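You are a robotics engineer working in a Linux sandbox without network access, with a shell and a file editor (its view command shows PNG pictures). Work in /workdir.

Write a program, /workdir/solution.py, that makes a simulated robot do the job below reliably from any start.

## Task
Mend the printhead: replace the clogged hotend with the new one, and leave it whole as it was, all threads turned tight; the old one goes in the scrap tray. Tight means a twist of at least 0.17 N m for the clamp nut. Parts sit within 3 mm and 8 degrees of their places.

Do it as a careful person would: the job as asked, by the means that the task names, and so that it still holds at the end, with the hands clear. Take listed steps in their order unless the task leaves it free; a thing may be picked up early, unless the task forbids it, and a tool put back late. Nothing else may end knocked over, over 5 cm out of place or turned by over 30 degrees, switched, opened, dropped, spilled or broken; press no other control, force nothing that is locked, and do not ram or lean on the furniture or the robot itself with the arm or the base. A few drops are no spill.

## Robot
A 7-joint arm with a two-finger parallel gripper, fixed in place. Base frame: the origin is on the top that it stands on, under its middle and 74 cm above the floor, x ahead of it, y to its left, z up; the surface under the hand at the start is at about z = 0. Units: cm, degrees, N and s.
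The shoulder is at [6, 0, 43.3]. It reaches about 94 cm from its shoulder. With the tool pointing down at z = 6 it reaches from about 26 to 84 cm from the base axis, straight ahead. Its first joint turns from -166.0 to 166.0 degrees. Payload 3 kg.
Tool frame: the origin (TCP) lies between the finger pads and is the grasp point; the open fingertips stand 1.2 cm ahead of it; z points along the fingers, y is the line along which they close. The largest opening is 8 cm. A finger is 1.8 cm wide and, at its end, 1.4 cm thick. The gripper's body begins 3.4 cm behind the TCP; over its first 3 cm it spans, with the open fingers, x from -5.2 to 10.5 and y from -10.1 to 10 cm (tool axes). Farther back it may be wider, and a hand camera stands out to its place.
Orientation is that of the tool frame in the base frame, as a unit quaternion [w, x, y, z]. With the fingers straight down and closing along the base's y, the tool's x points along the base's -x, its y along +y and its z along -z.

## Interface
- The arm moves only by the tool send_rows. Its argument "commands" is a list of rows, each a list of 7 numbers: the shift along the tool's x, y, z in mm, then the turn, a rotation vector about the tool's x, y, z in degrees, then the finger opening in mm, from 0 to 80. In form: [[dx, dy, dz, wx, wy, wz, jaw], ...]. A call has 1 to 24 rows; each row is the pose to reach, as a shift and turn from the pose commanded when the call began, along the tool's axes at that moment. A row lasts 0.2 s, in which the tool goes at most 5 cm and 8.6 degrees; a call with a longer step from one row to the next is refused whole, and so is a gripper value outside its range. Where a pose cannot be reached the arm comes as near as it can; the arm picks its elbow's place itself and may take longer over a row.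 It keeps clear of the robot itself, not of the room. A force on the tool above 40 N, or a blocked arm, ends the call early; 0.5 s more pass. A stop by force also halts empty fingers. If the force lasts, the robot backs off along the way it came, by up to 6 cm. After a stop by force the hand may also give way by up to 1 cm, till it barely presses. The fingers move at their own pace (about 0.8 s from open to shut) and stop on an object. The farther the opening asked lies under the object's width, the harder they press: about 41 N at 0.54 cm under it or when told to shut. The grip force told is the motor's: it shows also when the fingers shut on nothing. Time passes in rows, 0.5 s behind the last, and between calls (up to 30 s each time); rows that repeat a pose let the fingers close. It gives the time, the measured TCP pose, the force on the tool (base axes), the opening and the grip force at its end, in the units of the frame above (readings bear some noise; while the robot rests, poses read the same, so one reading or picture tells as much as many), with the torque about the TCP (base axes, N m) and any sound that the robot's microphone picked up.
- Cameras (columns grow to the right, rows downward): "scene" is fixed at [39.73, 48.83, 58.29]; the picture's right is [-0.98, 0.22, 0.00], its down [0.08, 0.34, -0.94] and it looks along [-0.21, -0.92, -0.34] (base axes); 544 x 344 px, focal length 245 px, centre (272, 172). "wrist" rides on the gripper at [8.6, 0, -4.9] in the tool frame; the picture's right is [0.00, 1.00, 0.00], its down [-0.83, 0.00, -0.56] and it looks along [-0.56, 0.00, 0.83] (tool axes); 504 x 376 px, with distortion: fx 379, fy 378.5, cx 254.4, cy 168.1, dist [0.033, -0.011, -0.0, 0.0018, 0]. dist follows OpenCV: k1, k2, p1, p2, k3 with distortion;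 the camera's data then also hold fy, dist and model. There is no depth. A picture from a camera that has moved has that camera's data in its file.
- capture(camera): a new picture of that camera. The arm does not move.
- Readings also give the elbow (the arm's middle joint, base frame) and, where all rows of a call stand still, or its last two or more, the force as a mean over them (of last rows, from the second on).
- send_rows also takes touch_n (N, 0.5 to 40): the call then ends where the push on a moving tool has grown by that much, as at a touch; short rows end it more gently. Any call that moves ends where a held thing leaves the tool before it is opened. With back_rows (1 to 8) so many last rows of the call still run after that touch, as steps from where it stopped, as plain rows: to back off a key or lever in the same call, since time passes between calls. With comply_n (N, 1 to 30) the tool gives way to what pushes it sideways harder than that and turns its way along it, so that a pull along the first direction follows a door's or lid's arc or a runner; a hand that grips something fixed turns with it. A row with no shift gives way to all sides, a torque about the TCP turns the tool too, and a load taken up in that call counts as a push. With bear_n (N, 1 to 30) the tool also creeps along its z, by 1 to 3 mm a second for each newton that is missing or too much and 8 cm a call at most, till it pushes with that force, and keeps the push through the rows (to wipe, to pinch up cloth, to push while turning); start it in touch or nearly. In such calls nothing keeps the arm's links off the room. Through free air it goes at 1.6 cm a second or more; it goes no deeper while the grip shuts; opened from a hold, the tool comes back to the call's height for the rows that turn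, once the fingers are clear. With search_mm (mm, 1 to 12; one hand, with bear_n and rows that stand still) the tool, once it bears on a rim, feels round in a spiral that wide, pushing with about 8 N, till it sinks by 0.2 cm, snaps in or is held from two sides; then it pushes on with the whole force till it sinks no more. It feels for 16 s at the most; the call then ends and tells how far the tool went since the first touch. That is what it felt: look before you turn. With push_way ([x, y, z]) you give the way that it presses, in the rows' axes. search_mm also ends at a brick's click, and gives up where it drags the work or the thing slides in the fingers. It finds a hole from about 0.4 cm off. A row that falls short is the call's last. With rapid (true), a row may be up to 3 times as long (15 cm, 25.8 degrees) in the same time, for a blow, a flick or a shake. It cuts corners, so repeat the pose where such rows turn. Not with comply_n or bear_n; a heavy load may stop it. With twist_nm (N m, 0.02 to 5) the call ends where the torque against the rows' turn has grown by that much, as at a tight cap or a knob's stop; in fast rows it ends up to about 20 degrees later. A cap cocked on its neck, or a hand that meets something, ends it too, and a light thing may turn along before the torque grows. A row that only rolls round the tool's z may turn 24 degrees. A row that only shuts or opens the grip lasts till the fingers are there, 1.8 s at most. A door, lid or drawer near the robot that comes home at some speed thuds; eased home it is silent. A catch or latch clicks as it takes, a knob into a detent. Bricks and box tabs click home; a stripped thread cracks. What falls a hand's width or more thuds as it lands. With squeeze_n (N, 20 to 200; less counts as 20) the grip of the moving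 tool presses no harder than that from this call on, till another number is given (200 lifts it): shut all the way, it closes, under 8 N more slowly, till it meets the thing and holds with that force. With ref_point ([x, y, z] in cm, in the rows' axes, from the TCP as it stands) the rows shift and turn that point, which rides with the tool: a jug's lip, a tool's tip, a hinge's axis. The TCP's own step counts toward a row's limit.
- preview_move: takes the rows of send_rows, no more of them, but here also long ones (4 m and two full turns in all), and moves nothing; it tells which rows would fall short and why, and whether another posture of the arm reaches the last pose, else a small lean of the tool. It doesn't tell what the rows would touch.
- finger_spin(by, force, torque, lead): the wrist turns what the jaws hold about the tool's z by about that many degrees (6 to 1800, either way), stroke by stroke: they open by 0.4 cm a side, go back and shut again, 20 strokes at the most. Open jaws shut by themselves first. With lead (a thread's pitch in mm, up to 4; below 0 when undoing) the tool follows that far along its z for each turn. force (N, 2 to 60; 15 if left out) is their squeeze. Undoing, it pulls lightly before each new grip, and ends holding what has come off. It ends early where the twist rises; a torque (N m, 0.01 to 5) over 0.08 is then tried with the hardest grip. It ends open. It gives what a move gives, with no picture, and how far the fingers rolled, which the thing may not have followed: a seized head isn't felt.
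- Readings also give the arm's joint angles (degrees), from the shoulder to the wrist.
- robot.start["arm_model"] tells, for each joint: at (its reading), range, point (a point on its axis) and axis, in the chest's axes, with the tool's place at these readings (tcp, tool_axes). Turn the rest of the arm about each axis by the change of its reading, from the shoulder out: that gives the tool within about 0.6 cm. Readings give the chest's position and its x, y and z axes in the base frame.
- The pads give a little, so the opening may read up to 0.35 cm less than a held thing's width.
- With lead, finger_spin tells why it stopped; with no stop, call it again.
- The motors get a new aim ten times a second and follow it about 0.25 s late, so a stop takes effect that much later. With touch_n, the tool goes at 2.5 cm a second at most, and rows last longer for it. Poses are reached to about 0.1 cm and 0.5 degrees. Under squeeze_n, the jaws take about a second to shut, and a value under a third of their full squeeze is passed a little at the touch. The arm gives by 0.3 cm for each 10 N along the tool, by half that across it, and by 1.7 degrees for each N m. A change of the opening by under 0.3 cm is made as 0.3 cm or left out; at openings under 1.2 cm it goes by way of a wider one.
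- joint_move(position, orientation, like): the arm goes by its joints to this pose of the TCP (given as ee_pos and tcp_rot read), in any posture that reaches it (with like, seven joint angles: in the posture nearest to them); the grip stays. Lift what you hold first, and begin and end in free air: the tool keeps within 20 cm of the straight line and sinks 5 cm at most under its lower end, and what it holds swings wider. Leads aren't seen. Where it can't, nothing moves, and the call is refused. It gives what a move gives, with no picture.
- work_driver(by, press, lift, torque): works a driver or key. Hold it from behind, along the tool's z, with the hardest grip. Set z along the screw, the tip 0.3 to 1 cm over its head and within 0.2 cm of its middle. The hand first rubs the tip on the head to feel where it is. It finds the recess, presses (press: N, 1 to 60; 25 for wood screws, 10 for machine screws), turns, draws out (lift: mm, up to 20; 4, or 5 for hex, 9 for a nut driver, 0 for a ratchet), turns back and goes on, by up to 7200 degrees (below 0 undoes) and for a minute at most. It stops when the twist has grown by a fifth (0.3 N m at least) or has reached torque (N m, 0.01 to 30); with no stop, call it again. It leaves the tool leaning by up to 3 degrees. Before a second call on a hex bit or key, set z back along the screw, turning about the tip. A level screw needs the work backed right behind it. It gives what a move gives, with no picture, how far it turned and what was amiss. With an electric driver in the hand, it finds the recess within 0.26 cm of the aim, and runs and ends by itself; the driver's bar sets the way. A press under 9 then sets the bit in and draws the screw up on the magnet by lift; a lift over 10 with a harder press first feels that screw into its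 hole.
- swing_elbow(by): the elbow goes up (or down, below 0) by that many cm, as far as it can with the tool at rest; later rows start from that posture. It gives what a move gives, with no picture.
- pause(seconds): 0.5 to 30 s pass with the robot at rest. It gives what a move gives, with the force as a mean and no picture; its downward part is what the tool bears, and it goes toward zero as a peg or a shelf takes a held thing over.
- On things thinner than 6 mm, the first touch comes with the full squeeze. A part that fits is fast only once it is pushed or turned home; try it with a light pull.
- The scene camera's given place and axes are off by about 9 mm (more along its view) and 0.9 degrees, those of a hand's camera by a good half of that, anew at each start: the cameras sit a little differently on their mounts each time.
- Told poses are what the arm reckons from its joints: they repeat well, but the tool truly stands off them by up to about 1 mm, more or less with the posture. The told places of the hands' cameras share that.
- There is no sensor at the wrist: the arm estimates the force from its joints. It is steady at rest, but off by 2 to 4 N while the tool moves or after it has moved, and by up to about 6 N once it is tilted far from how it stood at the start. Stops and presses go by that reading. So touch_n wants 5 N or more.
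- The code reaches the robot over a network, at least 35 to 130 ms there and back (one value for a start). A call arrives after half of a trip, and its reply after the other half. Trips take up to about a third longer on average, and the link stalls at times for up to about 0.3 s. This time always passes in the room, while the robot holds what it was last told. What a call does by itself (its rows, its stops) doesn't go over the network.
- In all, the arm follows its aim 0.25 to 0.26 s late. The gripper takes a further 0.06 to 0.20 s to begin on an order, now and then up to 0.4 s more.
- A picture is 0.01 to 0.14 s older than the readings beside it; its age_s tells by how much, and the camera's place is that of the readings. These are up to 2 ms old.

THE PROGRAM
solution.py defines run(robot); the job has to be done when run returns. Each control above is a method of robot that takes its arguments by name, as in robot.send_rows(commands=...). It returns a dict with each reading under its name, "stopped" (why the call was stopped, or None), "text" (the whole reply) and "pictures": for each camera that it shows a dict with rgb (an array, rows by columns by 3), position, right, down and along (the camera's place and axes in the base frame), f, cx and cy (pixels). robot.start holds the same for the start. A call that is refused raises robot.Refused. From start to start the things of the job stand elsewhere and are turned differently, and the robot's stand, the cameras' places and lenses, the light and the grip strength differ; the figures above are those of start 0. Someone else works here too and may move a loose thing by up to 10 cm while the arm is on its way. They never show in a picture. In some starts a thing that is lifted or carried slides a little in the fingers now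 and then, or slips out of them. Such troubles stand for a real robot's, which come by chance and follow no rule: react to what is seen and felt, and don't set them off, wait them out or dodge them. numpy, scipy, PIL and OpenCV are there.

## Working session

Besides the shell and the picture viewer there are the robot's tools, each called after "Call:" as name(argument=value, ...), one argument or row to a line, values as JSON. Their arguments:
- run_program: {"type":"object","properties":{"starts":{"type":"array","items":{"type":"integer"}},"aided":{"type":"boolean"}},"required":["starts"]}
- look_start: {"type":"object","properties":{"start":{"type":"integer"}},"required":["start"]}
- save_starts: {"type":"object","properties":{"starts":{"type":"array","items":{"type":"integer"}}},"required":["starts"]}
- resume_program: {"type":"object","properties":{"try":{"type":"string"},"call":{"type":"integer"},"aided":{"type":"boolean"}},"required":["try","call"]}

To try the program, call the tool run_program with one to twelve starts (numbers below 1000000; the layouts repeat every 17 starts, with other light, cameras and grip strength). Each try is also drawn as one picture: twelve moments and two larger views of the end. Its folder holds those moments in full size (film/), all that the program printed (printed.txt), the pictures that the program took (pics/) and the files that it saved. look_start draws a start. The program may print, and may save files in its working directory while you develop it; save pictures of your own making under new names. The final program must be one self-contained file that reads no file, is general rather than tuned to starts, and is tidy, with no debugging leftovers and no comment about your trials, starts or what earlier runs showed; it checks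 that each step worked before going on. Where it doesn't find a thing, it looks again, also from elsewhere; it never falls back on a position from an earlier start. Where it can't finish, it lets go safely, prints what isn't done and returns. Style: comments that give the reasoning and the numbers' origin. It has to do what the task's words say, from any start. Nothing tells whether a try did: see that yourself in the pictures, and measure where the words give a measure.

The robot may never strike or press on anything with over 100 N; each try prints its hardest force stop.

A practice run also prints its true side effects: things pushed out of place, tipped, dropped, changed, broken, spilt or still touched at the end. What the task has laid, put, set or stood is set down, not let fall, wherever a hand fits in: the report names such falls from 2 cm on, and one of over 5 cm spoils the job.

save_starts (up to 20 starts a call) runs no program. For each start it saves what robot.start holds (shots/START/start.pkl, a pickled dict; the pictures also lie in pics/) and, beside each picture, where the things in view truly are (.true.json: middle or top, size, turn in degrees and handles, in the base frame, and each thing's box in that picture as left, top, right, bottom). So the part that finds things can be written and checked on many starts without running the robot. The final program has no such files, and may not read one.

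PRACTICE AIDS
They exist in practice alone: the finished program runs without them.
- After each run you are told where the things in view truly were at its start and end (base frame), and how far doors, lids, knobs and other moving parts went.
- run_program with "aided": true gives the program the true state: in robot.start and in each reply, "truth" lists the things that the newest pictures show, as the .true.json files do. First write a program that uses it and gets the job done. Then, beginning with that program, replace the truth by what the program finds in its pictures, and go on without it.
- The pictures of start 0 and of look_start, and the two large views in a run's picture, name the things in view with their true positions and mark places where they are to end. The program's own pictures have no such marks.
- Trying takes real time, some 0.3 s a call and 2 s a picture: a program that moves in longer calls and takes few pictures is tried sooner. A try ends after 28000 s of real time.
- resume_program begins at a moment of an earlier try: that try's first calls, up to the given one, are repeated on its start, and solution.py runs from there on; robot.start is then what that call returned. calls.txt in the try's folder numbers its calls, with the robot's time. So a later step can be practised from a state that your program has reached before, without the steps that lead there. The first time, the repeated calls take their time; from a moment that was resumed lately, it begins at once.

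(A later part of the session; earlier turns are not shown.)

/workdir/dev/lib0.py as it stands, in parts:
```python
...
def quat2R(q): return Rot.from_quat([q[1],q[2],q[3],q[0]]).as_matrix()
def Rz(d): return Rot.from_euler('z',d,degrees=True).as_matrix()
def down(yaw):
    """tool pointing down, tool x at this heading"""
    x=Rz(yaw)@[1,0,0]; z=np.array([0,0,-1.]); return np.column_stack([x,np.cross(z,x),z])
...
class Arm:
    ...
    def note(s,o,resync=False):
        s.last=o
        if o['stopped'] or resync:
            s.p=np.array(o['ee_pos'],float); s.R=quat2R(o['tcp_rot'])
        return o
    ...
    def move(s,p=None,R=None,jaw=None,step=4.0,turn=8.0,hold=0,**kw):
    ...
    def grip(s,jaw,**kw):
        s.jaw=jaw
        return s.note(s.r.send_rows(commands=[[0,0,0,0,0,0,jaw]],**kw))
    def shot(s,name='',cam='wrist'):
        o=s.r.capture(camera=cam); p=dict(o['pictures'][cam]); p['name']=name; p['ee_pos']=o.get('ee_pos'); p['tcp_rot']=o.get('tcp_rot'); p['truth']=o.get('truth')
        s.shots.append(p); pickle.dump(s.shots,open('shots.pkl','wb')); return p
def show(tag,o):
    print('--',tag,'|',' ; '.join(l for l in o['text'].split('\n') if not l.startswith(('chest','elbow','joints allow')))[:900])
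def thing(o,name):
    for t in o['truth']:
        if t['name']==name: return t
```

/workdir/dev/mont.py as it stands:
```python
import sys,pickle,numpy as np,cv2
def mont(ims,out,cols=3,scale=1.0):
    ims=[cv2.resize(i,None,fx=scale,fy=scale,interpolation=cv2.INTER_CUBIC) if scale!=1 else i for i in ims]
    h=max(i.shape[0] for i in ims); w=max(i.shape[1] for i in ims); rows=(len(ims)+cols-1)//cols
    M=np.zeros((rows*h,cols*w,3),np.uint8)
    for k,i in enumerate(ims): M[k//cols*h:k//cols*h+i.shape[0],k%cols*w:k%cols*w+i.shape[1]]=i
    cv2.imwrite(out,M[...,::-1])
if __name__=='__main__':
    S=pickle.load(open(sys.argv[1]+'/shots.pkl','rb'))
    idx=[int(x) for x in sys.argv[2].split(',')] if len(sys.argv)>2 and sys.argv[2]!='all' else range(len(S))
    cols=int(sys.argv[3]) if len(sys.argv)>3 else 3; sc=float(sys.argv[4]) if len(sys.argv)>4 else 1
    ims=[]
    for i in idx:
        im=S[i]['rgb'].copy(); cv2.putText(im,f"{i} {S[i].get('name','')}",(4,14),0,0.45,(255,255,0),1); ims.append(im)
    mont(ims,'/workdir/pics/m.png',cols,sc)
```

View /workdir/pics/m.png

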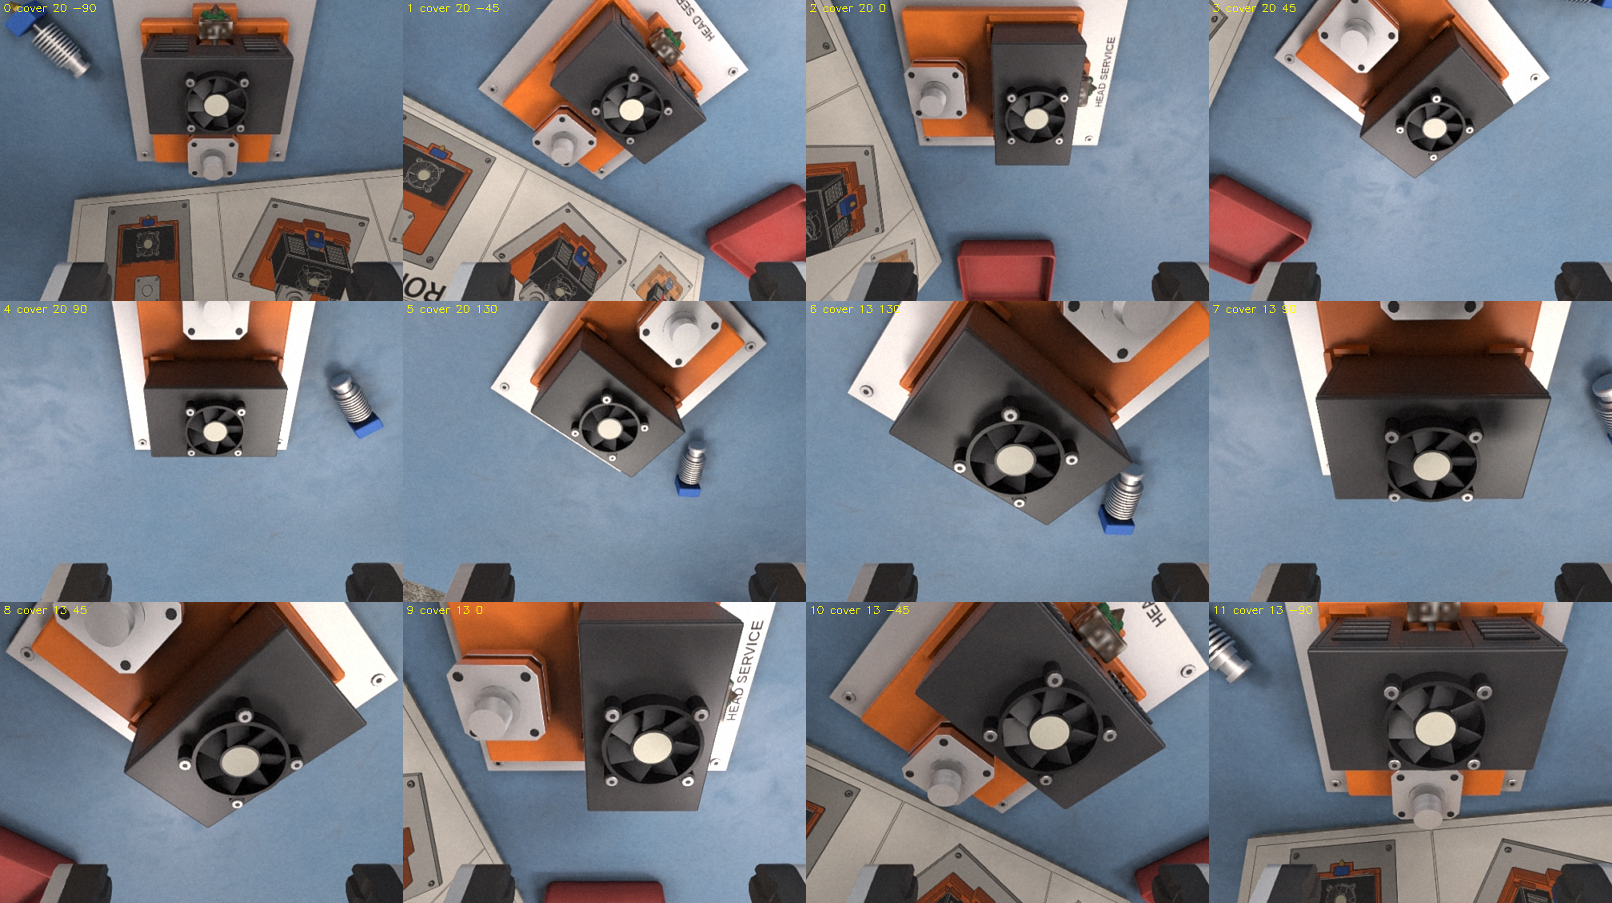

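View /workdir/runs/005_start0/film.png

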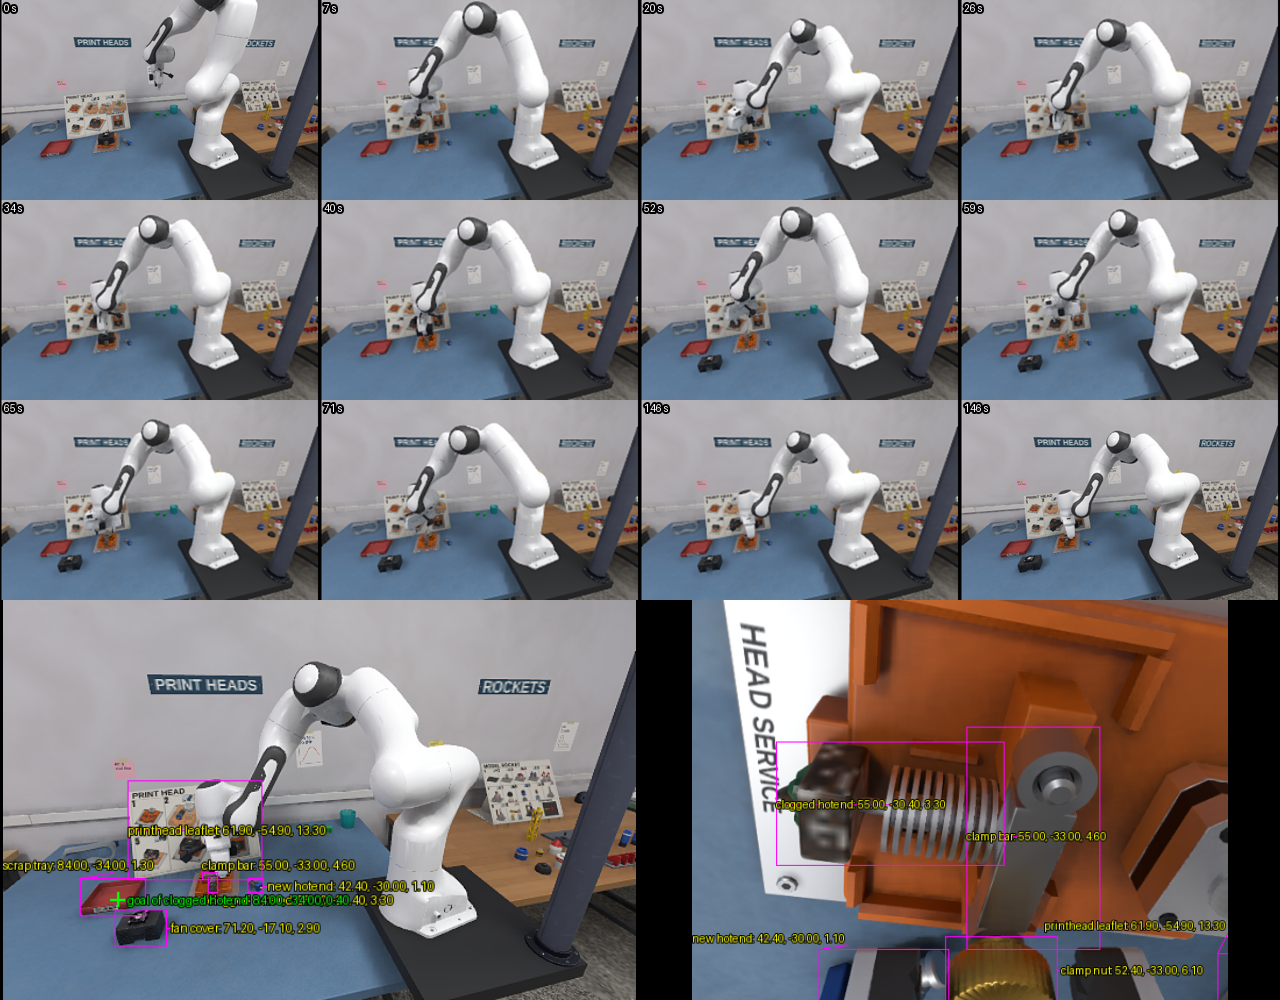

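```bash
cd /workdir/dev; python3 - <<'EOF'
import pickle,numpy as np,sys
exec(open('lib0.py').read())
C=np.array([55,-32,0.]);Y=180;H=Rz(Y)
for p in pickle.load(open('../runs/005_start0/shots.pkl','rb'))[:12]:
    _,z,yaw=p['name'].split(); z=int(z); yaw=int(yaw)
    R=down(Y+yaw); d=(z+4.9-3)*0.42; q=C+H@[0,1,z]+R@[d-8.6,0,0]
    print(p['name'],np.round(R.T@(p['position']-q),2), np.round(R.T@p['along'],4),np.round(R.T@p['right'],4))
for s in range(17):
    p=pickle.load(open(f'../shots/{s}/start.pkl','rb')); w=p['pictures']['wrist']; R=quat2R(p['tcp_rot'])
    print(s,w['f'],w['fy'],w['cx'],w['cy'],w['dist'],np.round(R.T@(w['position']-p['ee_pos']),2),np.round(R.T@w['along'],3), {k:v for k,v in p['pictures']['scene'].items() if k in('cx','cy','dist')})
EOF
sed -i "s/^        s.last=o$/        s.last=o\n        if o['stopped']: print('   STOP',o['t'],o['ee_pos'],o['contact_force'],o['stopped'][:200])/" lib0.py
cat > e4.py <<'EOF'
def run(robot):
    a=Arm(robot)
    C=np.array([55,-32,0.]); Y=180; H=Rz(Y)
    def P(x,y,z): return C+H@[x,y,z]
    print(robot.start['text'])
    o=a.move(P(0,0,13),down(Y)); show('a',o)
    o=a.move(P(0,0,5.6),hold=1); show('b',o); a.shot()
EOF
cat lib0.py e4.py > ../solution.py
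```

```text
cover 20 -90 [ 8.76 -0.02 -4.87] [-5.597e-01 -1.000e-04  8.287e-01] [0.0017 1.     0.0013]
cover 20 -45 [ 8.77  0.05 -4.84] [-0.5609 -0.0011  0.8279] [0.0014 1.     0.0023]
cover 20 0 [ 8.64  0.18 -4.92] [-0.5606  0.0041  0.8281] [ 0.0026  1.     -0.0032]
cover 20 45 [ 8.47  0.11 -4.91] [-0.5586  0.0038  0.8294] [ 0.0027  1.     -0.0028]
cover 20 90 [ 8.41  0.02 -4.9 ] [-0.5625  0.0022  0.8268] [ 0.001   1.     -0.0019]
cover 20 130 [ 8.45 -0.07 -4.85] [-0.5636 -0.0019  0.826 ] [-2.1e-03  1.0e+00  9.0e-04]
cover 13 130 [ 8.38 -0.09 -4.85] [-0.5634 -0.0024  0.8262] [-0.0025  0.9999  0.0014]
cover 13 90 [ 8.43  0.07 -4.87] [-0.5631 -0.0017  0.8264] [-2.9e-03  1.0e+00  2.0e-04]
cover 13 45 [ 8.51  0.13 -4.9 ] [-0.5625  0.0016  0.8268] [-8.0e-04  1.0e+00 -2.5e-03]
cover 13 0 [ 8.6   0.18 -4.87] [-0.5627  0.0011  0.8267] [ 2.0e-04  1.0e+00 -1.2e-03]
cover 13 -45 [ 8.66  0.12 -4.91] [-5.568e-01  2.000e-04  8.306e-01] [-0.002   1.     -0.0016]
cover 13 -90 [ 8.79 -0.05 -4.84] [-5.600e-01  5.000e-04  8.285e-01] [-0.001   1.     -0.0013]
0 379.0 378.5 254.4 168.1 [ 0.033  -0.011  -0.      0.0018  0.    ] [ 8.64  0.15 -4.87] [-0.562  0.002  0.827] {'cx': 272.0, 'cy': 172.0}
1 379.0 378.5 254.4 168.1 [ 0.033  -0.011  -0.      0.0018  0.    ] [ 8.39 -0.13 -4.51] [-0.561  0.001  0.828] {'cx': 272.0, 'cy': 172.0}
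2 379.0 378.5 254.4 168.1 [ 0.033  -0.011  -0.      0.0018  0.    ] [ 8.7   0.02 -4.87] [-0.562  0.001  0.827] {'cx': 272.0, 'cy': 172.0}
3 379.0 378.5 254.4 168.1 [ 0.033  -0.011  -0.      0.0018  0.    ] [ 8.6  -0.14 -4.89] [-0.561 -0.     0.828] {'cx': 272.0, 'cy': 172.0}
4 379.0 378.5 254.4 168.1 [ 0.033  -0.011  -0.      0.0018  0.    ] [ 8.65  0.09 -4.88] [-0.563 -0.001  0.827] {'cx': 272.0, 'cy': 172.0}
5 379.0 378.5 254.4 168.1 [ 0.033  -0.011  -0.      0.0018  0.    ] [ 8.44 -0.02 -4.85] [-0.562 -0.001  0.827] {'cx': 272.0, 'cy': 172.0}
6 379.0 378.5 254.4 168.1 [ 0.033  -0.011  -0.      0.0018  0.    ] [ 8.91 -0.08 -4.74] [-0.561  0.001  0.828] {'cx': 272.0, 'cy': 172.0}
7 379.0 378.5 254.4 168.1 [ 0.033  -0.011  -0.      0.0018  0.    ] [ 8.67  0.08 -4.88] [-0.56  -0.002  0.828] {'cx': 272.0, 'cy': 172.0}
8 379.0 378.5 254.4 168.1 [ 0.033  -0.011  -0.      0.0018  0.    ] [ 8.68  0.05 -4.88] [-0.562  0.     0.827] {'cx': 272.0, 'cy': 172.0}
9 379.0 378.5 254.4 168.1 [ 0.033  -0.011  -0.      0.0018  0.    ] [ 8.5   0.13 -4.85] [-0.563  0.001  0.826] {'cx': 272.0, 'cy': 172.0}
10 379.0 378.5 254.4 168.1 [ 0.033  -0.011  -0.      0.0018  0.    ] [ 8.51 -0.1  -4.86] [-0.562 -0.     0.827] {'cx': 272.0, 'cy': 172.0}
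11 379.0 378.5 254.4 168.1 [ 0.033  -0.011  -0.      0.0018  0.    ] [ 8.55 -0.14 -4.9 ] [-0.561  0.001  0.828] {'cx': 272.0, 'cy': 172.0}
12 379.0 378.5 254.4 168.1 [ 0.033  -0.011  -0.      0.0018  0.    ] [ 8.59 -0.13 -4.85] [-0.562  0.     0.827] {'cx': 272.0, 'cy': 172.0}
13 379.0 378.5 254.4 168.1 [ 0.033  -0.011  -0.      0.0018  0.    ] [ 8.62 -0.14 -4.85] [-0.562  0.     0.827] {'cx': 272.0, 'cy': 172.0}
14 379.0 378.5 254.4 168.1 [ 0.033  -0.011  -0.      0.0018  0.    ] [ 8.46 -0.01 -4.84] [-0.562 -0.001  0.827] {'cx': 272.0, 'cy': 172.0}
15 379.0 378.5 254.4 168.1 [ 0.033  -0.011  -0.      0.0018  0.    ] [ 8.54  0.12 -4.86] [-0.562  0.001  0.827] {'cx': 272.0, 'cy': 172.0}
16 379.0 378.5 254.4 168.1 [ 0.033  -0.011  -0.      0.0018  0.    ] [ 8.76 -0.   -4.83] [-0.563 -0.001  0.826] {'cx': 272.0, 'cy': 172.0}
```

Call:
resume_program(
  try="005_start0",
  call=25,
  aided=true,
)

```text
start 0: the program ran to its end; ended at 35 s after 3 calls; force stops 1, the hardest at 40 N; side effects: head old is still touched; picture: runs/006_start0/film.png
truly, at the start (base frame, cm): new hotend middle [42.4, -30.0, 1.1], turned -142.0 degrees; fan cover middle [55.0, -32.0, 5.1], turned 180.0 degrees; clogged hotend middle [55.0, -30.4, 3.3], turned 180.0 degrees; scrap tray top [84.0, -34.0, 0.4], turned 180.0 degrees; test cube middle [9.0, -63.0, 1.3], turned -115.0 degrees; test cube middle [15.0, -66.0, 1.3], turned -160.0 degrees
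truly, at the end (base frame, cm): new hotend middle [42.4, -30.0, 1.1], turned -142.0 degrees; fan cover middle [55.0, -32.0, 5.1], turned 180.0 degrees; clogged hotend middle [55.0, -30.4, 3.3], turned 180.0 degrees; scrap tray top [84.0, -34.0, 0.4], turned 180.0 degrees; printhead leaflet middle [61.9, -54.9, 13.3], turned -173.0 degrees; scrap tray middle [84.0, -34.0, 1.3], turned 180.0 degrees
taken
-- a | t: 33.6 ; ee_pos: [55.03, -32.02, 13.01] ; tcp_rot: [-0.001, -0.002, 1.0, -0.002] ; contact_force: [1.5, -2.0, 0.2] ; moment: [0.3, 0.13, 0.05] ; opening: 8.0 ; finger_force: 0.0 ; joint angles: [-47.5, 36.5, 13.4, 117.3, -17.8, 27.9, -21.1]
   STOP 35.0 [54.96, -31.9, 5.68] [1.7, -0.3, 1.2] stopped in row 3: the force on the tool passed its limit at 40 N (the readings are from after the stop); the commanded pose is now the measured one
-- b | t: 35.0 ; ee_pos: [54.96, -31.9, 5.68] ; tcp_rot: [-0.003, -0.001, 1.0, 0.0] ; contact_force: [1.7, -0.3, 1.2] ; moment: [0.21, 0.17, 0.16] ; opening: 8.0 ; finger_force: 0.1 ; joint angles: [-44.6, 46.7, 9.9, 112.7, -19.7, 22.6, -19.5] ; stops so far: 1, the hardest at 40 N ; stopped in row 3: the force on the tool passed its limit at 40 N (the readings are from after the stop); the commanded pose is now the measured one
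```

```bash
cd /workdir/dev; sed -i "s/p\['ee_pos'\]=o.get('ee_pos'); p\['tcp_rot'\]=o.get('tcp_rot')/p['ee_pos']=s.last.get('ee_pos'); p['tcp_rot']=s.last.get('tcp_rot'); p['opening']=s.last.get('opening'); p['joints']=s.last.get('joint angles')/" lib0.py; tail -3 ../runs/005_start0/calls.txt
cat > e4.py <<'EOF'
def run(robot):
    a=Arm(robot)
    C=np.array([55,-32,0.]); Y=180; H=Rz(Y)
    def P(x,y,z): return C+H@[x,y,z]
    print(robot.start['text'])
    for k in range(2):
        o=a.note(robot.finger_spin(by=-1800,force=30,lead=-1.0),True); print(o['text']); a.jaw=o['opening']*10
        p=a.shot('spun'); print(thing(p,'clamp nut'))
        if o['finger_force']>5: break
EOF
cat lib0.py e4.py > ../solution.py
```

```text
63 79.2 s capture
64 145.8 s finger_spin
65 145.8 s capture
```

Call:
resume_program(
  try="005_start0",
  call=64,
  aided=true,
)

```text
start 0: the program ran to its end; ended at 251 s after 4 calls; force stops 1, the hardest at 41 N; side effects: head nut is still touched; picture: runs/007_start0/film.png
truly, at the start (base frame, cm): new hotend middle [42.4, -30.0, 1.1], turned -142.0 degrees; fan cover middle [55.0, -32.0, 5.1], turned 180.0 degrees; clogged hotend middle [55.0, -30.4, 3.3], turned 180.0 degrees; scrap tray top [84.0, -34.0, 0.4], turned 180.0 degrees; test cube middle [9.0, -63.0, 1.3], turned -115.0 degrees; test cube middle [15.0, -66.0, 1.3], turned -160.0 degrees
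truly, at the end (base frame, cm): new hotend middle [42.4, -30.0, 1.1], turned -142.0 degrees; clamp bar middle [55.0, -33.0, 4.6], turned 180.0 degrees; clamp nut middle [52.4, -33.0, 6.9], turned 177.0 degrees; fan cover middle [71.2, -17.1, 2.9], turned 180.0 degrees; clogged hotend middle [55.0, -30.4, 3.3], turned 180.0 degrees; scrap tray top [84.0, -34.0, 0.4], turned 180.0 degrees; printhead leaflet middle [61.9, -54.9, 13.3], turned -173.0 degrees; scrap tray middle [84.0, -34.0, 1.3], turned 180.0 degrees
t: 145.8
ee_pos: [52.42, -33.03, 6.79]
tcp_rot: [0.001, 0.996, 0.09, -0.003]
contact_force: [0.9, -0.2, 0.3]
mean force: [0.78, -0.15, 0.26]
moment: [0.19, 0.08, 0.17]
opening: 3.82
finger_force: 0.0
joint angles: [-71.0, 51.1, 32.2, 113.5, -53.2, 31.6, -190.9]
elbow: [19.61, -25.91, 57.68]
chest position: [-0.02, 0.02, 43.31]
chest axes: [[1.0, 0.0, 0.0], [0.0, 1.0, 0.0], [0.0, 0.0, 1.0]]
stops so far: 1, the hardest at 41 N
fingers rolled: -910.0
strokes: 6
t: 219.8
ee_pos: [52.44, -33.0, 7.02]
tcp_rot: [0.003, 0.995, 0.097, -0.003]
contact_force: [2.4, -1.0, -1.6]
mean force: [2.39, -1.07, -1.65]
moment: [0.21, 0.32, 0.12]
opening: 3.82
finger_force: 0.0
joint angles: [-70.2, 50.3, 31.5, 113.9, -52.3, 31.2, -192.0]
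elbow: [19.82, -25.59, 58.1]
chest position: [-0.02, 0.02, 43.31]
chest axes: [[1.0, 0.0, 0.0], [0.0, 1.0, 0.0], [0.0, 0.0, 1.0]]
stops so far: 1, the hardest at 41 N
fingers rolled: -900.0
strokes: 6
{'name': 'clamp nut', 'centre': [52.4, -33.0, 6.3], 'size': [2.5, 2.5, 1.4], 'yaw': -175.0, 'tilt': 0, 'foot_top_z': [5.6, 7.0]}
   STOP 251.2 [52.42, -33.02, 7.58] [2.1, -1.0, -1.6] it has come off its thread and is still held
t: 251.2
ee_pos: [52.42, -33.02, 7.58]
tcp_rot: [0.006, 0.995, 0.096, -0.004]
contact_force: [2.1, -1.0, -1.6]
moment: [0.37, 0.05, 0.07]
opening: 2.39
finger_force: 23.4
joint angles: [-70.1, 49.3, 31.6, 114.4, -52.0, 31.4, -191.9]
elbow: [19.78, -25.39, 58.6]
chest position: [-0.02, 0.02, 43.31]
chest axes: [[1.0, 0.0, 0.0], [0.0, 1.0, 0.0], [0.0, 0.0, 1.0]]
stops so far: 1, the hardest at 41 N
fingers rolled: -360.0
strokes: 3
stopped: it has come off its thread and is still held
{'name': 'clamp nut', 'centre': [52.4, -33.0, 6.9], 'size': [2.5, 2.5, 1.4], 'yaw': 177.0, 'tilt': 0, 'foot_top_z': [6.2, 7.6]}
```

```bash
cd /workdir/dev; tail -5 ../runs/007_start0/calls.txt
cat > e5.py <<'EOF'
def run(robot):
    a=Arm(robot); a.jaw=0
    C=np.array([55,-32,0.]); Y=180; H=Rz(Y)
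    def P(x,y,z): return C+H@[x,y,z]
    def tour(tag,c,zs=(18,12),yaws=(-90,-45,0,45,90),zc=3):
        for z in zs:
            for yaw in (yaws if z==zs[0] else yaws[::-1]):
                R=down(Y+yaw); d=(z+4.9-zc)*0.45
                p=P(c[0],c[1],z)+R@[d-8.6,0,0]
                a.move(p,R,hold=2); a.shot(f'{tag} {z} {yaw}')
    o=a.move(a.p+[0,0,2.5],step=1,squeeze_n=40); show('lift',o); a.shot('nutheld')
    a.move(R=down(Y+90)); a.move(R=down(Y)); a.shot('nutheld')
    a.move(P(4,-12,10)); a.move(P(4,-12,2.0)); a.shot('nutheld')
    o=a.move(P(4,-12,0.9),touch_n=5,step=0.15); show('set',o)
    a.grip(45); a.move(P(4,-12,10)); p=a.shot('nutpark'); print(thing(p,'clamp nut'))
    tour('bar',(0,1),(11,))
    a.move(P(-0.5,1,9),down(Y),jaw=30); a.shot('bar')
    o=a.move(P(-0.5,1,5.7),touch_n=6,hold=2); show('bardown',o); a.shot('bar')
    o=a.grip(0,squeeze_n=40); show('grip',o); a.shot('barheld')
    o=a.move(P(-0.5,1,7.5),step=0.3); show('up',o); a.shot('barheld')
    o=a.move(P(-0.5,1,9)); p=a.shot('barheld'); print(thing(p,'clamp bar'))
    a.move(P(-5,-12,9)); a.move(P(-5,-12,2.2)); a.shot('barheld')
    o=a.move(P(-5,-12,0.9),touch_n=5,step=0.15); show('set',o)
    a.grip(35); a.move(P(-5,-12,10)); p=a.shot('barpark'); print(thing(p,'clamp bar'))
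    tour('hot',(0,-0.5),(11,))
    a.move(P(0,-1.2,9),down(Y-90),jaw=38); a.shot('hot')
    o=a.move(P(0,-1.2,4.0),touch_n=6,hold=2); show('hotdown',o); a.shot('hot')
    o=a.grip(0,squeeze_n=40); show('grip',o); a.shot('hotheld')
    o=a.move(P(0,-1.2,6.5),step=0.3); show('up',o); a.shot('hotheld')
    o=a.move(P(0,-1.2,10)); p=a.shot('hotheld'); print(thing(p,'clogged hotend'))
    a.move(P(-28,2,10)); a.shot('tray'); a.move(P(-28,2,3))
    o=a.move(P(-28,2,1.0),touch_n=5,step=0.15); show('set',o)
    a.grip(40); a.move(P(-28,2,14)); p=a.shot('tray'); print(thing(p,'clogged hotend'))
    a.move(P(0,0,14)); 
    tour('empty',(0,-0.5),(11,))
    a.move(P(12,-2,14),down(Y),jaw=80)
    tour('new',(12.6,-2),(9,),zc=1)
    a.move(P(4,-12,14),down(Y),jaw=80)
    tour('parked',(0,-12),(9,),zc=1)
EOF
cat lib0.py e5.py > ../solution.py
```

```text
64 145.8 s finger_spin
65 219.8 s finger_spin
66 219.8 s capture
67 251.2 s finger_spin
68 251.2 s capture
```

Call:
resume_program(
  try="007_start0",
  call=67,
  aided=true,
)

```text
start 0: the program ran to its end; ended at 349 s after 99 calls; force stops 3, the hardest at 99 N; side effects: none; picture: runs/008_start0/film.png
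truly, at the start (base frame, cm): new hotend middle [42.4, -30.0, 1.1], turned -142.0 degrees; fan cover middle [55.0, -32.0, 5.1], turned 180.0 degrees; clogged hotend middle [55.0, -30.4, 3.3], turned 180.0 degrees; scrap tray top [84.0, -34.0, 0.4], turned 180.0 degrees; test cube middle [9.0, -63.0, 1.3], turned -115.0 degrees; test cube middle [15.0, -66.0, 1.3], turned -160.0 degrees
truly, at the end (base frame, cm): new hotend middle [42.4, -30.0, 1.1], turned -142.0 degrees; clamp bar middle [59.5, -20.0, 0.5], turned 180.0 degrees; clamp nut middle [51.0, -20.0, 0.7], turned -13.0 degrees; fan cover middle [71.2, -17.1, 2.9], turned 180.0 degrees; clogged hotend middle [54.9, -30.4, 3.3], turned -178.0 degrees; scrap tray top [84.0, -34.0, 0.4], turned 180.0 degrees; printhead leaflet middle [61.9, -54.9, 13.3], turned -173.0 degrees; test cube middle [9.0, -63.0, 1.3], turned -115.0 degrees
0.933, 0.359, 0.001] ; contact_force: [0.5, 0.5, -0.2] ; moment: [0.2, 0.19, 0.14] ; opening: 3.82 ; finger_force: 0.5 ; joint angles: [-92.8, 80.3, 62.5, 108.9, -89.4, 60.9, -208.4] ; stops so far: 1, the hardest at 41 N ; stopped in row 2: the force on the tool changed by as much as was asked; the commanded pose now lies on the row's line, as far along as the tool got
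-- grip | t: 313.4 ; ee_pos: [54.99, -30.23, 5.69] ; tcp_rot: [0.002, 0.933, 0.359, 0.001] ; contact_force: [0.2, 0.5, 0.7] ; mean force: [0.73, 0.57, -0.57] ; moment: [0.25, 0.2, 0.12] ; opening: 0.0 ; finger_force: 30.4 ; joint angles: [-92.8, 80.3, 62.5, 108.9, -89.4, 60.9, -208.4] ; stops so far: 1, the hardest at 41 N
-- up | t: 314.8 ; ee_pos: [54.96, -30.65, 6.27] ; tcp_rot: [0.002, 0.933, 0.359, 0.001] ; contact_force: [0.6, -0.5, -0.8] ; moment: [0.17, 0.15, -0.05] ; opening: 0.0 ; finger_force: 30.5 ; joint angles: [-94.3, 82.0, 64.6, 109.0, -90.6, 63.3, -209.0] ; stops so far: 1, the hardest at 41 N
{'name': 'clogged hotend', 'centre': [55.0, -30.4, 3.3], 'size': [2.2, 2.2, 6.7], 'yaw': 180.0, 'tilt': 90, 'foot_top_z': [2.2, 4.4]}
   STOP 317.4 [55.33, -30.66, 5.66] [2.8, -0.4, 3.5] stopped in row 2: the force on the tool passed its limit at 99 N (the readings are from after the stop); the commanded pose is now the measured one
   STOP 318.9 [55.6, -30.6, 5.7] [0.8, -0.7, 1.0] stopped in row 4: the force on the tool changed by as much as was asked; the commanded pose now lies on the row's line, as far along as the tool got
-- set | t: 318.9 ; ee_pos: [55.6, -30.6, 5.7] ; tcp_rot: [0.0, 0.935, 0.354, 0.002] ; contact_force: [0.8, -0.7, 1.0] ; moment: [0.23, 0.05, 0.07] ; opening: 0.0 ; finger_force: 0.1 ; joint angles: [-92.9, 82.6, 64.0, 107.3, -90.2, 62.9, -208.8] ; stops so far: 2, the hardest at 99 N ; stopped in row 4: the force on the tool changed by as much as was asked; the commanded pose now lies on the row's line, as far along as the tool got
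{'name': 'clogged hotend', 'centre': [55.0, -30.3, 3.3], 'size': [2.2, 2.2, 6.7], 'yaw': 180.0, 'tilt': 90, 'foot_top_z': [2.2, 4.4]}
   STOP 321.9 [51.47, -30.25, 5.66] [3.2, -0.4, -0.7] stopped in row 3: the force on the tool passed its limit at 53 N (the readings are from after the stop); the commanded pose is now the measured one
   STOP 328.2 [57.06, -33.33, 6.86] [-0.3, 4.2, -0.8] stopped in row 9: the force on the tool passed its limit at 47 N (the readings are from after the stop); the commanded pose is now the measured one
```

```bash
cd /workdir; cut -c1-330 runs/008_start0/printed.txt | head -18; python3 dev/mont.py runs/008_start0 0,1,2,3,4,5,6,7,8,9,10,11,12,13,14,15,16,17,18,19 4 0.8
```

```text
-- lift | t: 252.3 ; ee_pos: [52.43, -32.99, 10.08] ; tcp_rot: [0.006, 0.995, 0.096, -0.005] ; contact_force: [1.7, -1.4, -2.3] ; moment: [0.18, 0.09, 0.05] ; opening: 2.37 ; finger_force: 40.8 ; joint angles: [-72.0, 46.1, 34.0, 116.3, -49.8, 33.0, -193.3] ; stops so far: 1, the hardest at 41 N
   STOP 262.9 [51.05, -19.98, 1.37] [0.1, -0.2, -0.8] stopped in row 8: the force on the tool changed by as much as was asked; the commanded pose now lies on the row's line, as far along as the tool got
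-- set | t: 262.9 ; ee_pos: [51.05, -19.98, 1.37] ; tcp_rot: [0.001, -0.002, 1.0, 0.0] ; contact_force: [0.1, -0.2, -0.8] ; moment: [0.19, 0.1, 0.17] ; opening: 2.37 ; finger_force: 40.4 ; joint angles: [-24.5, 45.8, 0.3, 128.5, -1.9, 5.7, -22.7] ; stops so far: 1, the hardest at 41 N ; stopped in row 8: the force on the tool ch
{'name': 'clamp nut', 'centre': [51.0, -20.0, 0.7], 'size': [2.5, 2.5, 1.4], 'yaw': -13.0, 'tilt': 0, 'foot_top_z': [0.0, 1.4]}
-- bardown | t: 282.7 ; ee_pos: [55.44, -32.99, 5.66] ; tcp_rot: [0.001, 0.001, 1.0, 0.0] ; contact_force: [0.7, -0.4, -1.2] ; mean force: [0.74, -0.44, -0.98] ; moment: [0.12, 0.1, -0.03] ; opening: 2.96 ; finger_force: 0.0 ; joint angles: [-33.3, 46.8, -0.4, 111.4, 0.7, 21.8, -34.1] ; stops so far: 1, the hardest at 41 N
-- grip | t: 283.7 ; ee_pos: [55.44, -33.0, 5.67] ; tcp_rot: [0.001, 0.001, 1.0, 0.0] ; contact_force: [0.6, -0.5, -1.0] ; mean force: [0.73, -0.45, -1.06] ; moment: [0.11, 0.09, -0.04] ; opening: 1.22 ; finger_force: 41.0 ; joint angles: [-33.3, 46.8, -0.4, 111.4, 0.7, 21.8, -34.1] ; stops so far: 1, the hardest at 41 N
-- up | t: 285.5 ; ee_pos: [55.45, -32.99, 7.52] ; tcp_rot: [0.001, 0.001, 1.0, 0.0] ; contact_force: [2.4, -0.3, -2.0] ; moment: [0.02, 0.16, -0.07] ; opening: 1.22 ; finger_force: 41.0 ; joint angles: [-33.3, 44.1, -0.4, 112.8, 0.7, 23.1, -34.1] ; stops so far: 1, the hardest at 41 N
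{'name': 'clamp bar', 'centre': [55.0, -33.1, 7.9], 'size': [6.7, 1.5, 1.0], 'yaw': 180.0, 'tilt': 0, 'foot_top_z': [7.4, 8.4]}
   STOP 290.7 [60.01, -20.0, 1.55] [1.0, -0.3, -0.4] stopped in row 7: the force on the tool changed by as much as was asked; the commanded pose now lies on the row's line, as far along as the tool got
-- set | t: 290.7 ; ee_pos: [60.01, -20.0, 1.55] ; tcp_rot: [-0.001, 0.001, 1.0, 0.001] ; contact_force: [1.0, -0.3, -0.4] ; moment: [0.16, -0.02, 0.07] ; opening: 1.22 ; finger_force: 41.0 ; joint angles: [-20.0, 51.3, -0.3, 111.8, 0.8, 17.0, -20.8] ; stops so far: 1, the hardest at 41 N ; stopped in row 7: the force on the too
{'name': 'clamp bar', 'centre': [59.5, -20.0, 0.5], 'size': [6.7, 1.5, 1.0], 'yaw': 180.0, 'tilt': 0, 'foot_top_z': [0.0, 1.0]}
   STOP 312.2 [54.98, -30.23, 5.69] [0.5, 0.5, -0.2] stopped in row 2: the force on the tool changed by as much as was asked; the commanded pose now lies on the row's line, as far along as the tool got
-- hotdown | t: 312.2 ; ee_pos: [54.98, -30.23, 5.69] ; tcp_rot: [0.002, 0.933, 0.359, 0.001] ; contact_force: [0.5, 0.5, -0.2] ; moment: [0.2, 0.19, 0.14] ; opening: 3.82 ; finger_force: 0.5 ; joint angles: [-92.8, 80.3, 62.5, 108.9, -89.4, 60.9, -208.4] ; stops so far: 1, the hardest at 41 N ; stopped in row 2: the force on th
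-- grip | t: 313.4 ; ee_pos: [54.99, -30.23, 5.69] ; tcp_rot: [0.002, 0.933, 0.359, 0.001] ; contact_force: [0.2, 0.5, 0.7] ; mean force: [0.73, 0.57, -0.57] ; moment: [0.25, 0.2, 0.12] ; opening: 0.0 ; finger_force: 30.4 ; joint angles: [-92.8, 80.3, 62.5, 108.9, -89.4, 60.9, -208.4] ; stops so far: 1, the hardest at 41 N
-- up | t: 314.8 ; ee_pos: [54.96, -30.65, 6.27] ; tcp_rot: [0.002, 0.933, 0.359, 0.001] ; contact_force: [0.6, -0.5, -0.8] ; moment: [0.17, 0.15, -0.05] ; opening: 0.0 ; finger_force: 30.5 ; joint angles: [-94.3, 82.0, 64.6, 109.0, -90.6, 63.3, -209.0] ; stops so far: 1, the hardest at 41 N
{'name': 'clogged hotend', 'centre': [55.0, -30.4, 3.3], 'size': [2.2, 2.2, 6.7], 'yaw': 180.0, 'tilt': 90, 'foot_top_z': [2.2, 4.4]}
   STOP 317.4 [55.33, -30.66, 5.66] [2.8, -0.4, 3.5] stopped in row 2: the force on the tool passed its limit at 99 N (the readings are from after the stop); the commanded pose is now the measured one
   STOP 318.9 [55.6, -30.6, 5.7] [0.8, -0.7, 1.0] stopped in row 4: the force on the tool changed by as much as was asked; the commanded pose now lies on the row's line, as far along as the tool got
```

View /workdir/pics/m.png

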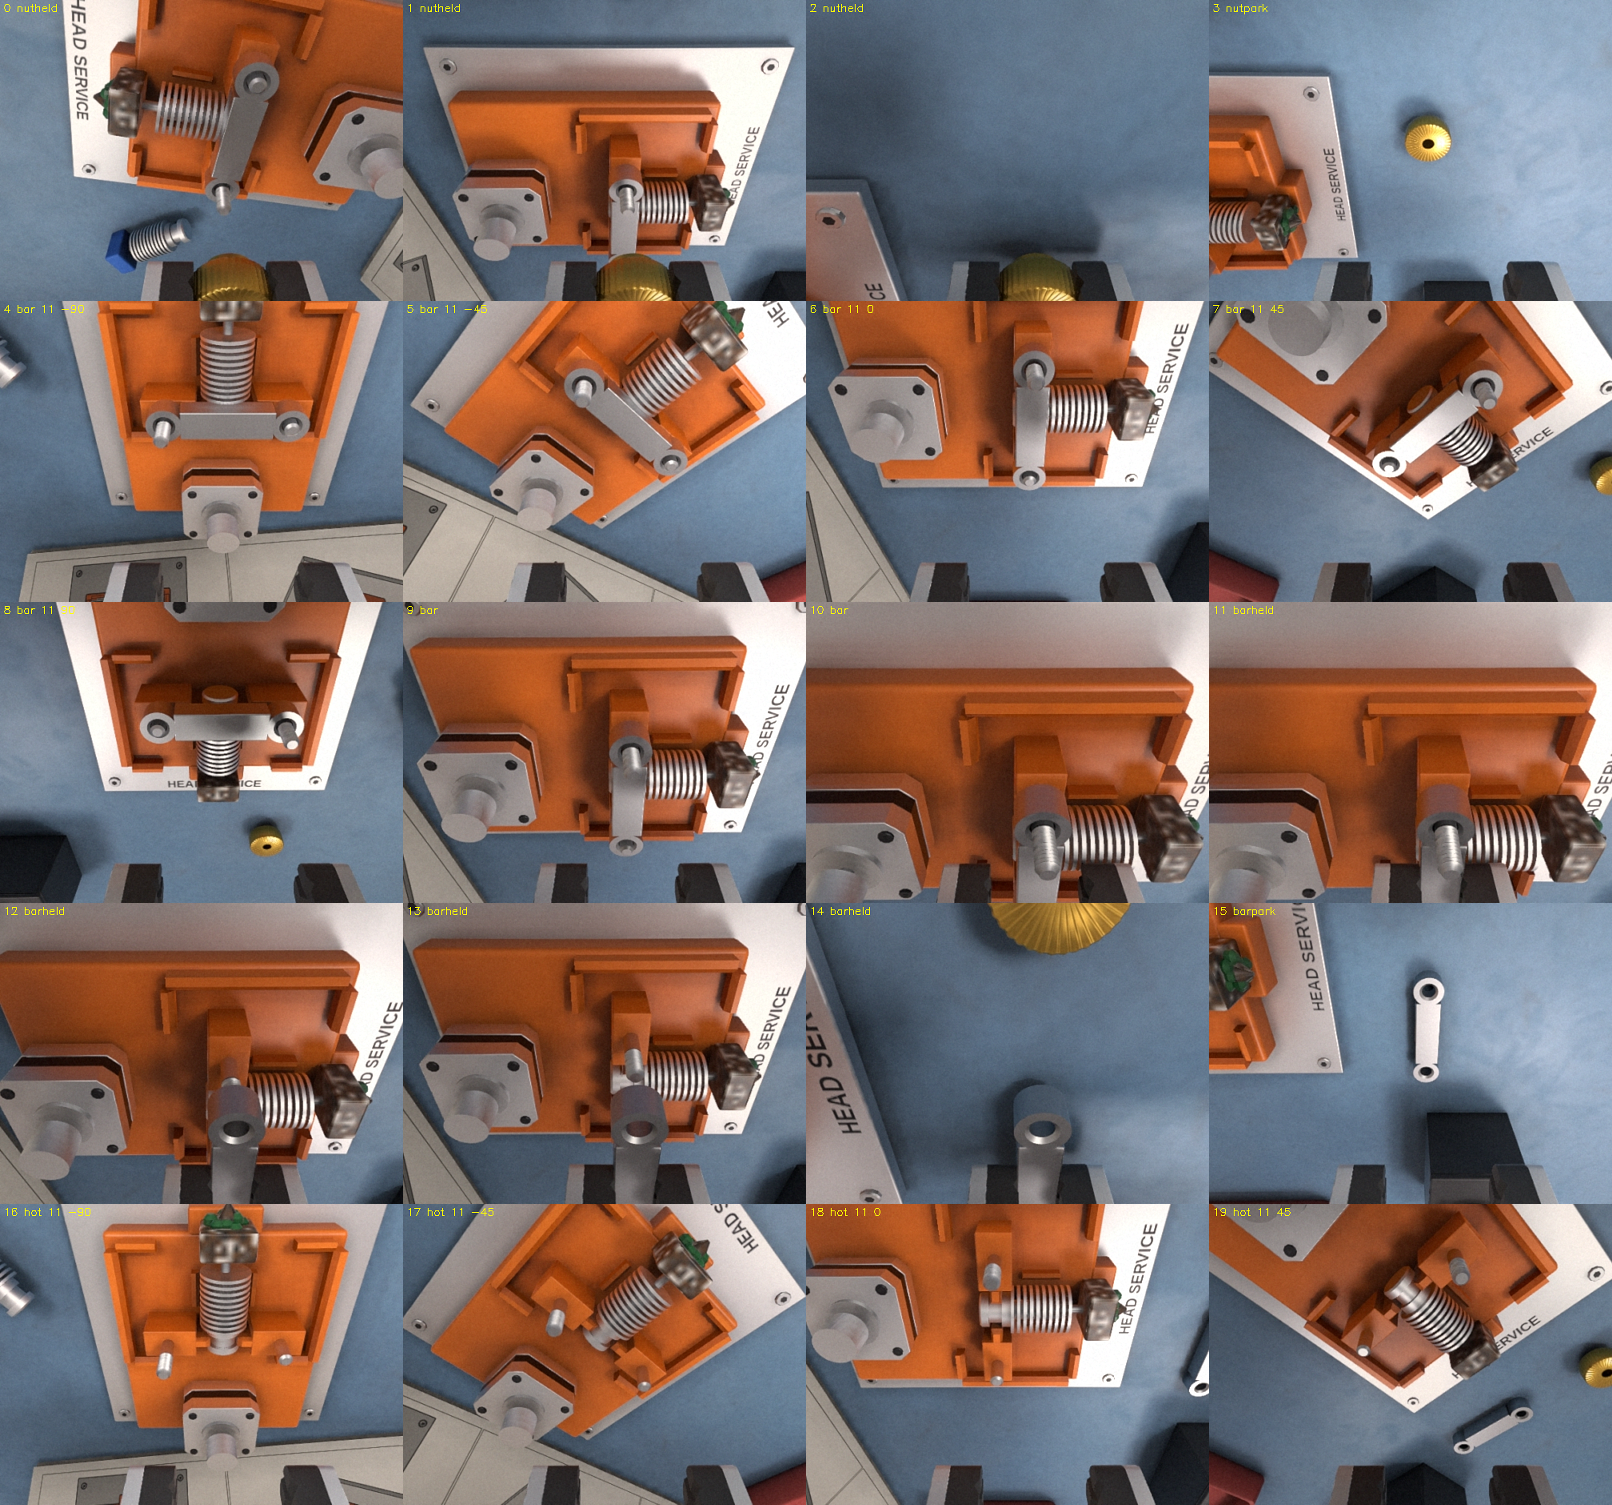

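```bash
cd /workdir/dev; cat > lib1.py <<'EOF'
import numpy as np, cv2, pickle
from scipy.spatial.transform import Rotation as Rot

def unit(v):
    v=np.asarray(v,float); return v/np.linalg.norm(v)
def quat2R(q): return Rot.from_quat([q[1],q[2],q[3],q[0]]).as_matrix()
def Rz(d): return Rot.from_euler('z',d,degrees=True).as_matrix()
def down(yaw,lean=0):
    return Rz(yaw)@Rot.from_euler('y',-lean,degrees=True).as_matrix()@np.diag([1.,-1,-1])
def wrap(a): return (a+180)%360-180
def azim(p): return np.degrees(np.arctan2(p[1],p[0]-6))

class Arm:
    def __init__(s,robot):
        s.r=robot; s.last=robot.start; s.sync(robot.start); s.jaw=robot.start['opening']*10
        s.shots=[]
    def sync(s,o):
        s.p=np.array(o['ee_pos'],float); s.R=quat2R(o['tcp_rot'])
        h=np.degrees(np.arctan2(s.R[1,0],s.R[0,0])); j=o['joint angles']
        g=180+azim(s.p)-j[6]; s.yaw=g+wrap(h-g); s.lean=np.degrees(np.arcsin(s.R[2,0]))
    def note(s,o,resync=False):
        s.last=o
        if o['stopped']: print('   STOP',o['t'],o['ee_pos'],o['contact_force'],o['stopped'][:200])
        if o['stopped'] or resync: s.sync(o)
        return o
    def move(s,p=None,yaw=None,lean=None,jaw=None,step=4.0,turn=8.0,hold=0,check=True,**kw):
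        p=s.p.copy() if p is None else np.asarray(p,float)
        if yaw is None: yaw=s.yaw
        else:
            g=azim(p)+225; yaw=g+wrap(yaw-g)
        lean=s.lean if lean is None else lean
        if jaw is not None: s.jaw=jaw
        n=int(max(1,np.ceil(np.linalg.norm(p-s.p)/step),np.ceil(np.hypot(yaw-s.yaw,lean-s.lean)/turn)))
        path=[(s.p+(p-s.p)*k/n,s.yaw+(yaw-s.yaw)*k/n,s.lean+(lean-s.lean)*k/n) for k in range(1,n+1)]
        path+=[path[-1]]*hold
        while path:
            part,path=path[:20],path[20:]
            rows=[[float(v) for v in (*(s.R.T@(q-s.p)*10),*Rot.from_matrix(s.R.T@down(y,l)).as_rotvec(degrees=True),s.jaw)] for q,y,l in part]
            o=s.r.send_rows(commands=rows,**kw)
            s.p,s.yaw,s.lean=part[-1]; s.R=down(s.yaw,s.lean)
            s.note(o)
            if o['stopped']:
                if 'limit' in o['stopped']: raise RuntimeError(o['text'])
                return o
            if check and not kw.get('bear_n') and np.linalg.norm(o['ee_pos']-s.p)>1: raise RuntimeError(o['text'])
        return o
    def grip(s,jaw,**kw):
        s.jaw=jaw
        return s.note(s.r.send_rows(commands=[[0,0,0,0,0,0,jaw]],**kw))
    def shot(s,name='',cam='wrist'):
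        o=s.r.capture(camera=cam); p=dict(o['pictures'][cam]); p['name']=name; p['truth']=o.get('truth')
        p['ee_pos']=s.last.get('ee_pos'); p['tcp_rot']=s.last.get('tcp_rot'); p['opening']=s.last.get('opening'); p['joints']=s.last.get('joint angles')
        s.shots.append(p); pickle.dump(s.shots,open('shots.pkl','wb')); return p
def show(tag,o):
    print('--',tag,'|',' ; '.join(l for l in o['text'].split('\n') if not l.startswith(('chest','elbow','joints allow','stops so','tcp_rot')))[:900])
def thing(o,name):
    for t in o['truth']:
        if t['name']==name: return t
EOF
grep -n capture ../runs/008_start0/calls.txt | sed -n '31,55p' | tr '\n' ' '
cat > e6.py <<'EOF'
def run(robot):
    a=Arm(robot); a.jaw=35
    C=np.array([55,-32,0.]); Y=180; H=Rz(Y)
    def P(x,y,z): return C+H@[x,y,z]
    def tour(tag,c,zs=(18,12),yaws=(-90,-45,0,45,90),zc=3):
        for z in zs:
            for yaw in (yaws if z==zs[0] else yaws[::-1]):
                R=down(Y+yaw); d=(z+4.9-zc)*0.45
                p=P(c[0],c[1],z)+R@[d-8.6,0,0]
                a.move(p,Y+yaw,0,hold=2); a.shot(f'{tag} {z} {yaw}')
    a.move(P(0,-1.2,9),Y-90,0,jaw=36); a.shot('hot')
    o=a.move(P(0,-1.2,4.1),touch_n=6,hold=2); show('hotdown',o); a.shot('hot')
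    o=a.grip(0,squeeze_n=40); show('grip',o); a.shot('hotheld')
    o=a.move(P(0,-1.2,6.5),step=0.3); show('up',o); a.shot('hotheld')
    o=a.move(P(0,-1.2,10)); p=a.shot('hotheld'); print(thing(p,'clogged hotend'))
    o=a.move(P(-15,0,10),Y+170); show('way',o); a.shot('tray')
    o=a.move(P(-27,0.5,7),Y+170,20); show('over',o); a.shot('tray')
    o=a.move(P(-27,0.5,1.0),touch_n=5,step=0.2); show('set',o); p=a.shot('tray'); print(thing(p,'clogged hotend'))
    a.grip(40); a.move(P(-24,0.5,10)); p=a.shot('tray'); print(thing(p,'clogged hotend'))
    a.move(P(0,0,14),Y,0); 
    tour('empty',(0,-0.5),(11,))
    a.move(P(12,-2,14),Y,jaw=80)
    tour('new',(12.6,-2),(9,),zc=1)
    a.move(P(4,-12,14),Y,jaw=80)
    tour('parked',(0,-12),(9,),zc=1)
EOF
cat lib1.py e6.py > ../solution.py
```

```text
79:79 265.2 s capture 81:81 268.6 s capture 83:83 270.8 s capture 85:85 273.0 s capture 87:87 275.2 s capture 89:89 277.4 s capture 91:91 280.4 s capture 93:93 282.7 s capture 95:95 283.7 s capture 97:97 285.5 s capture 99:99 286.3 s capture 102:102 288.6 s capture 106:106 293.0 s capture 108:108 296.4 s capture 110:110 298.6 s capture 112:112 300.8 s capture 114:114 303.0 s capture 116:116 305.2 s capture 118:118 309.7 s capture 120:120 312.2 s capture 122:122 313.4 s capture 124:124 314.8 s capture 126:126 315.6 s capture 128:128 316.4 s capture 133:133 320.8 s capture 
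```

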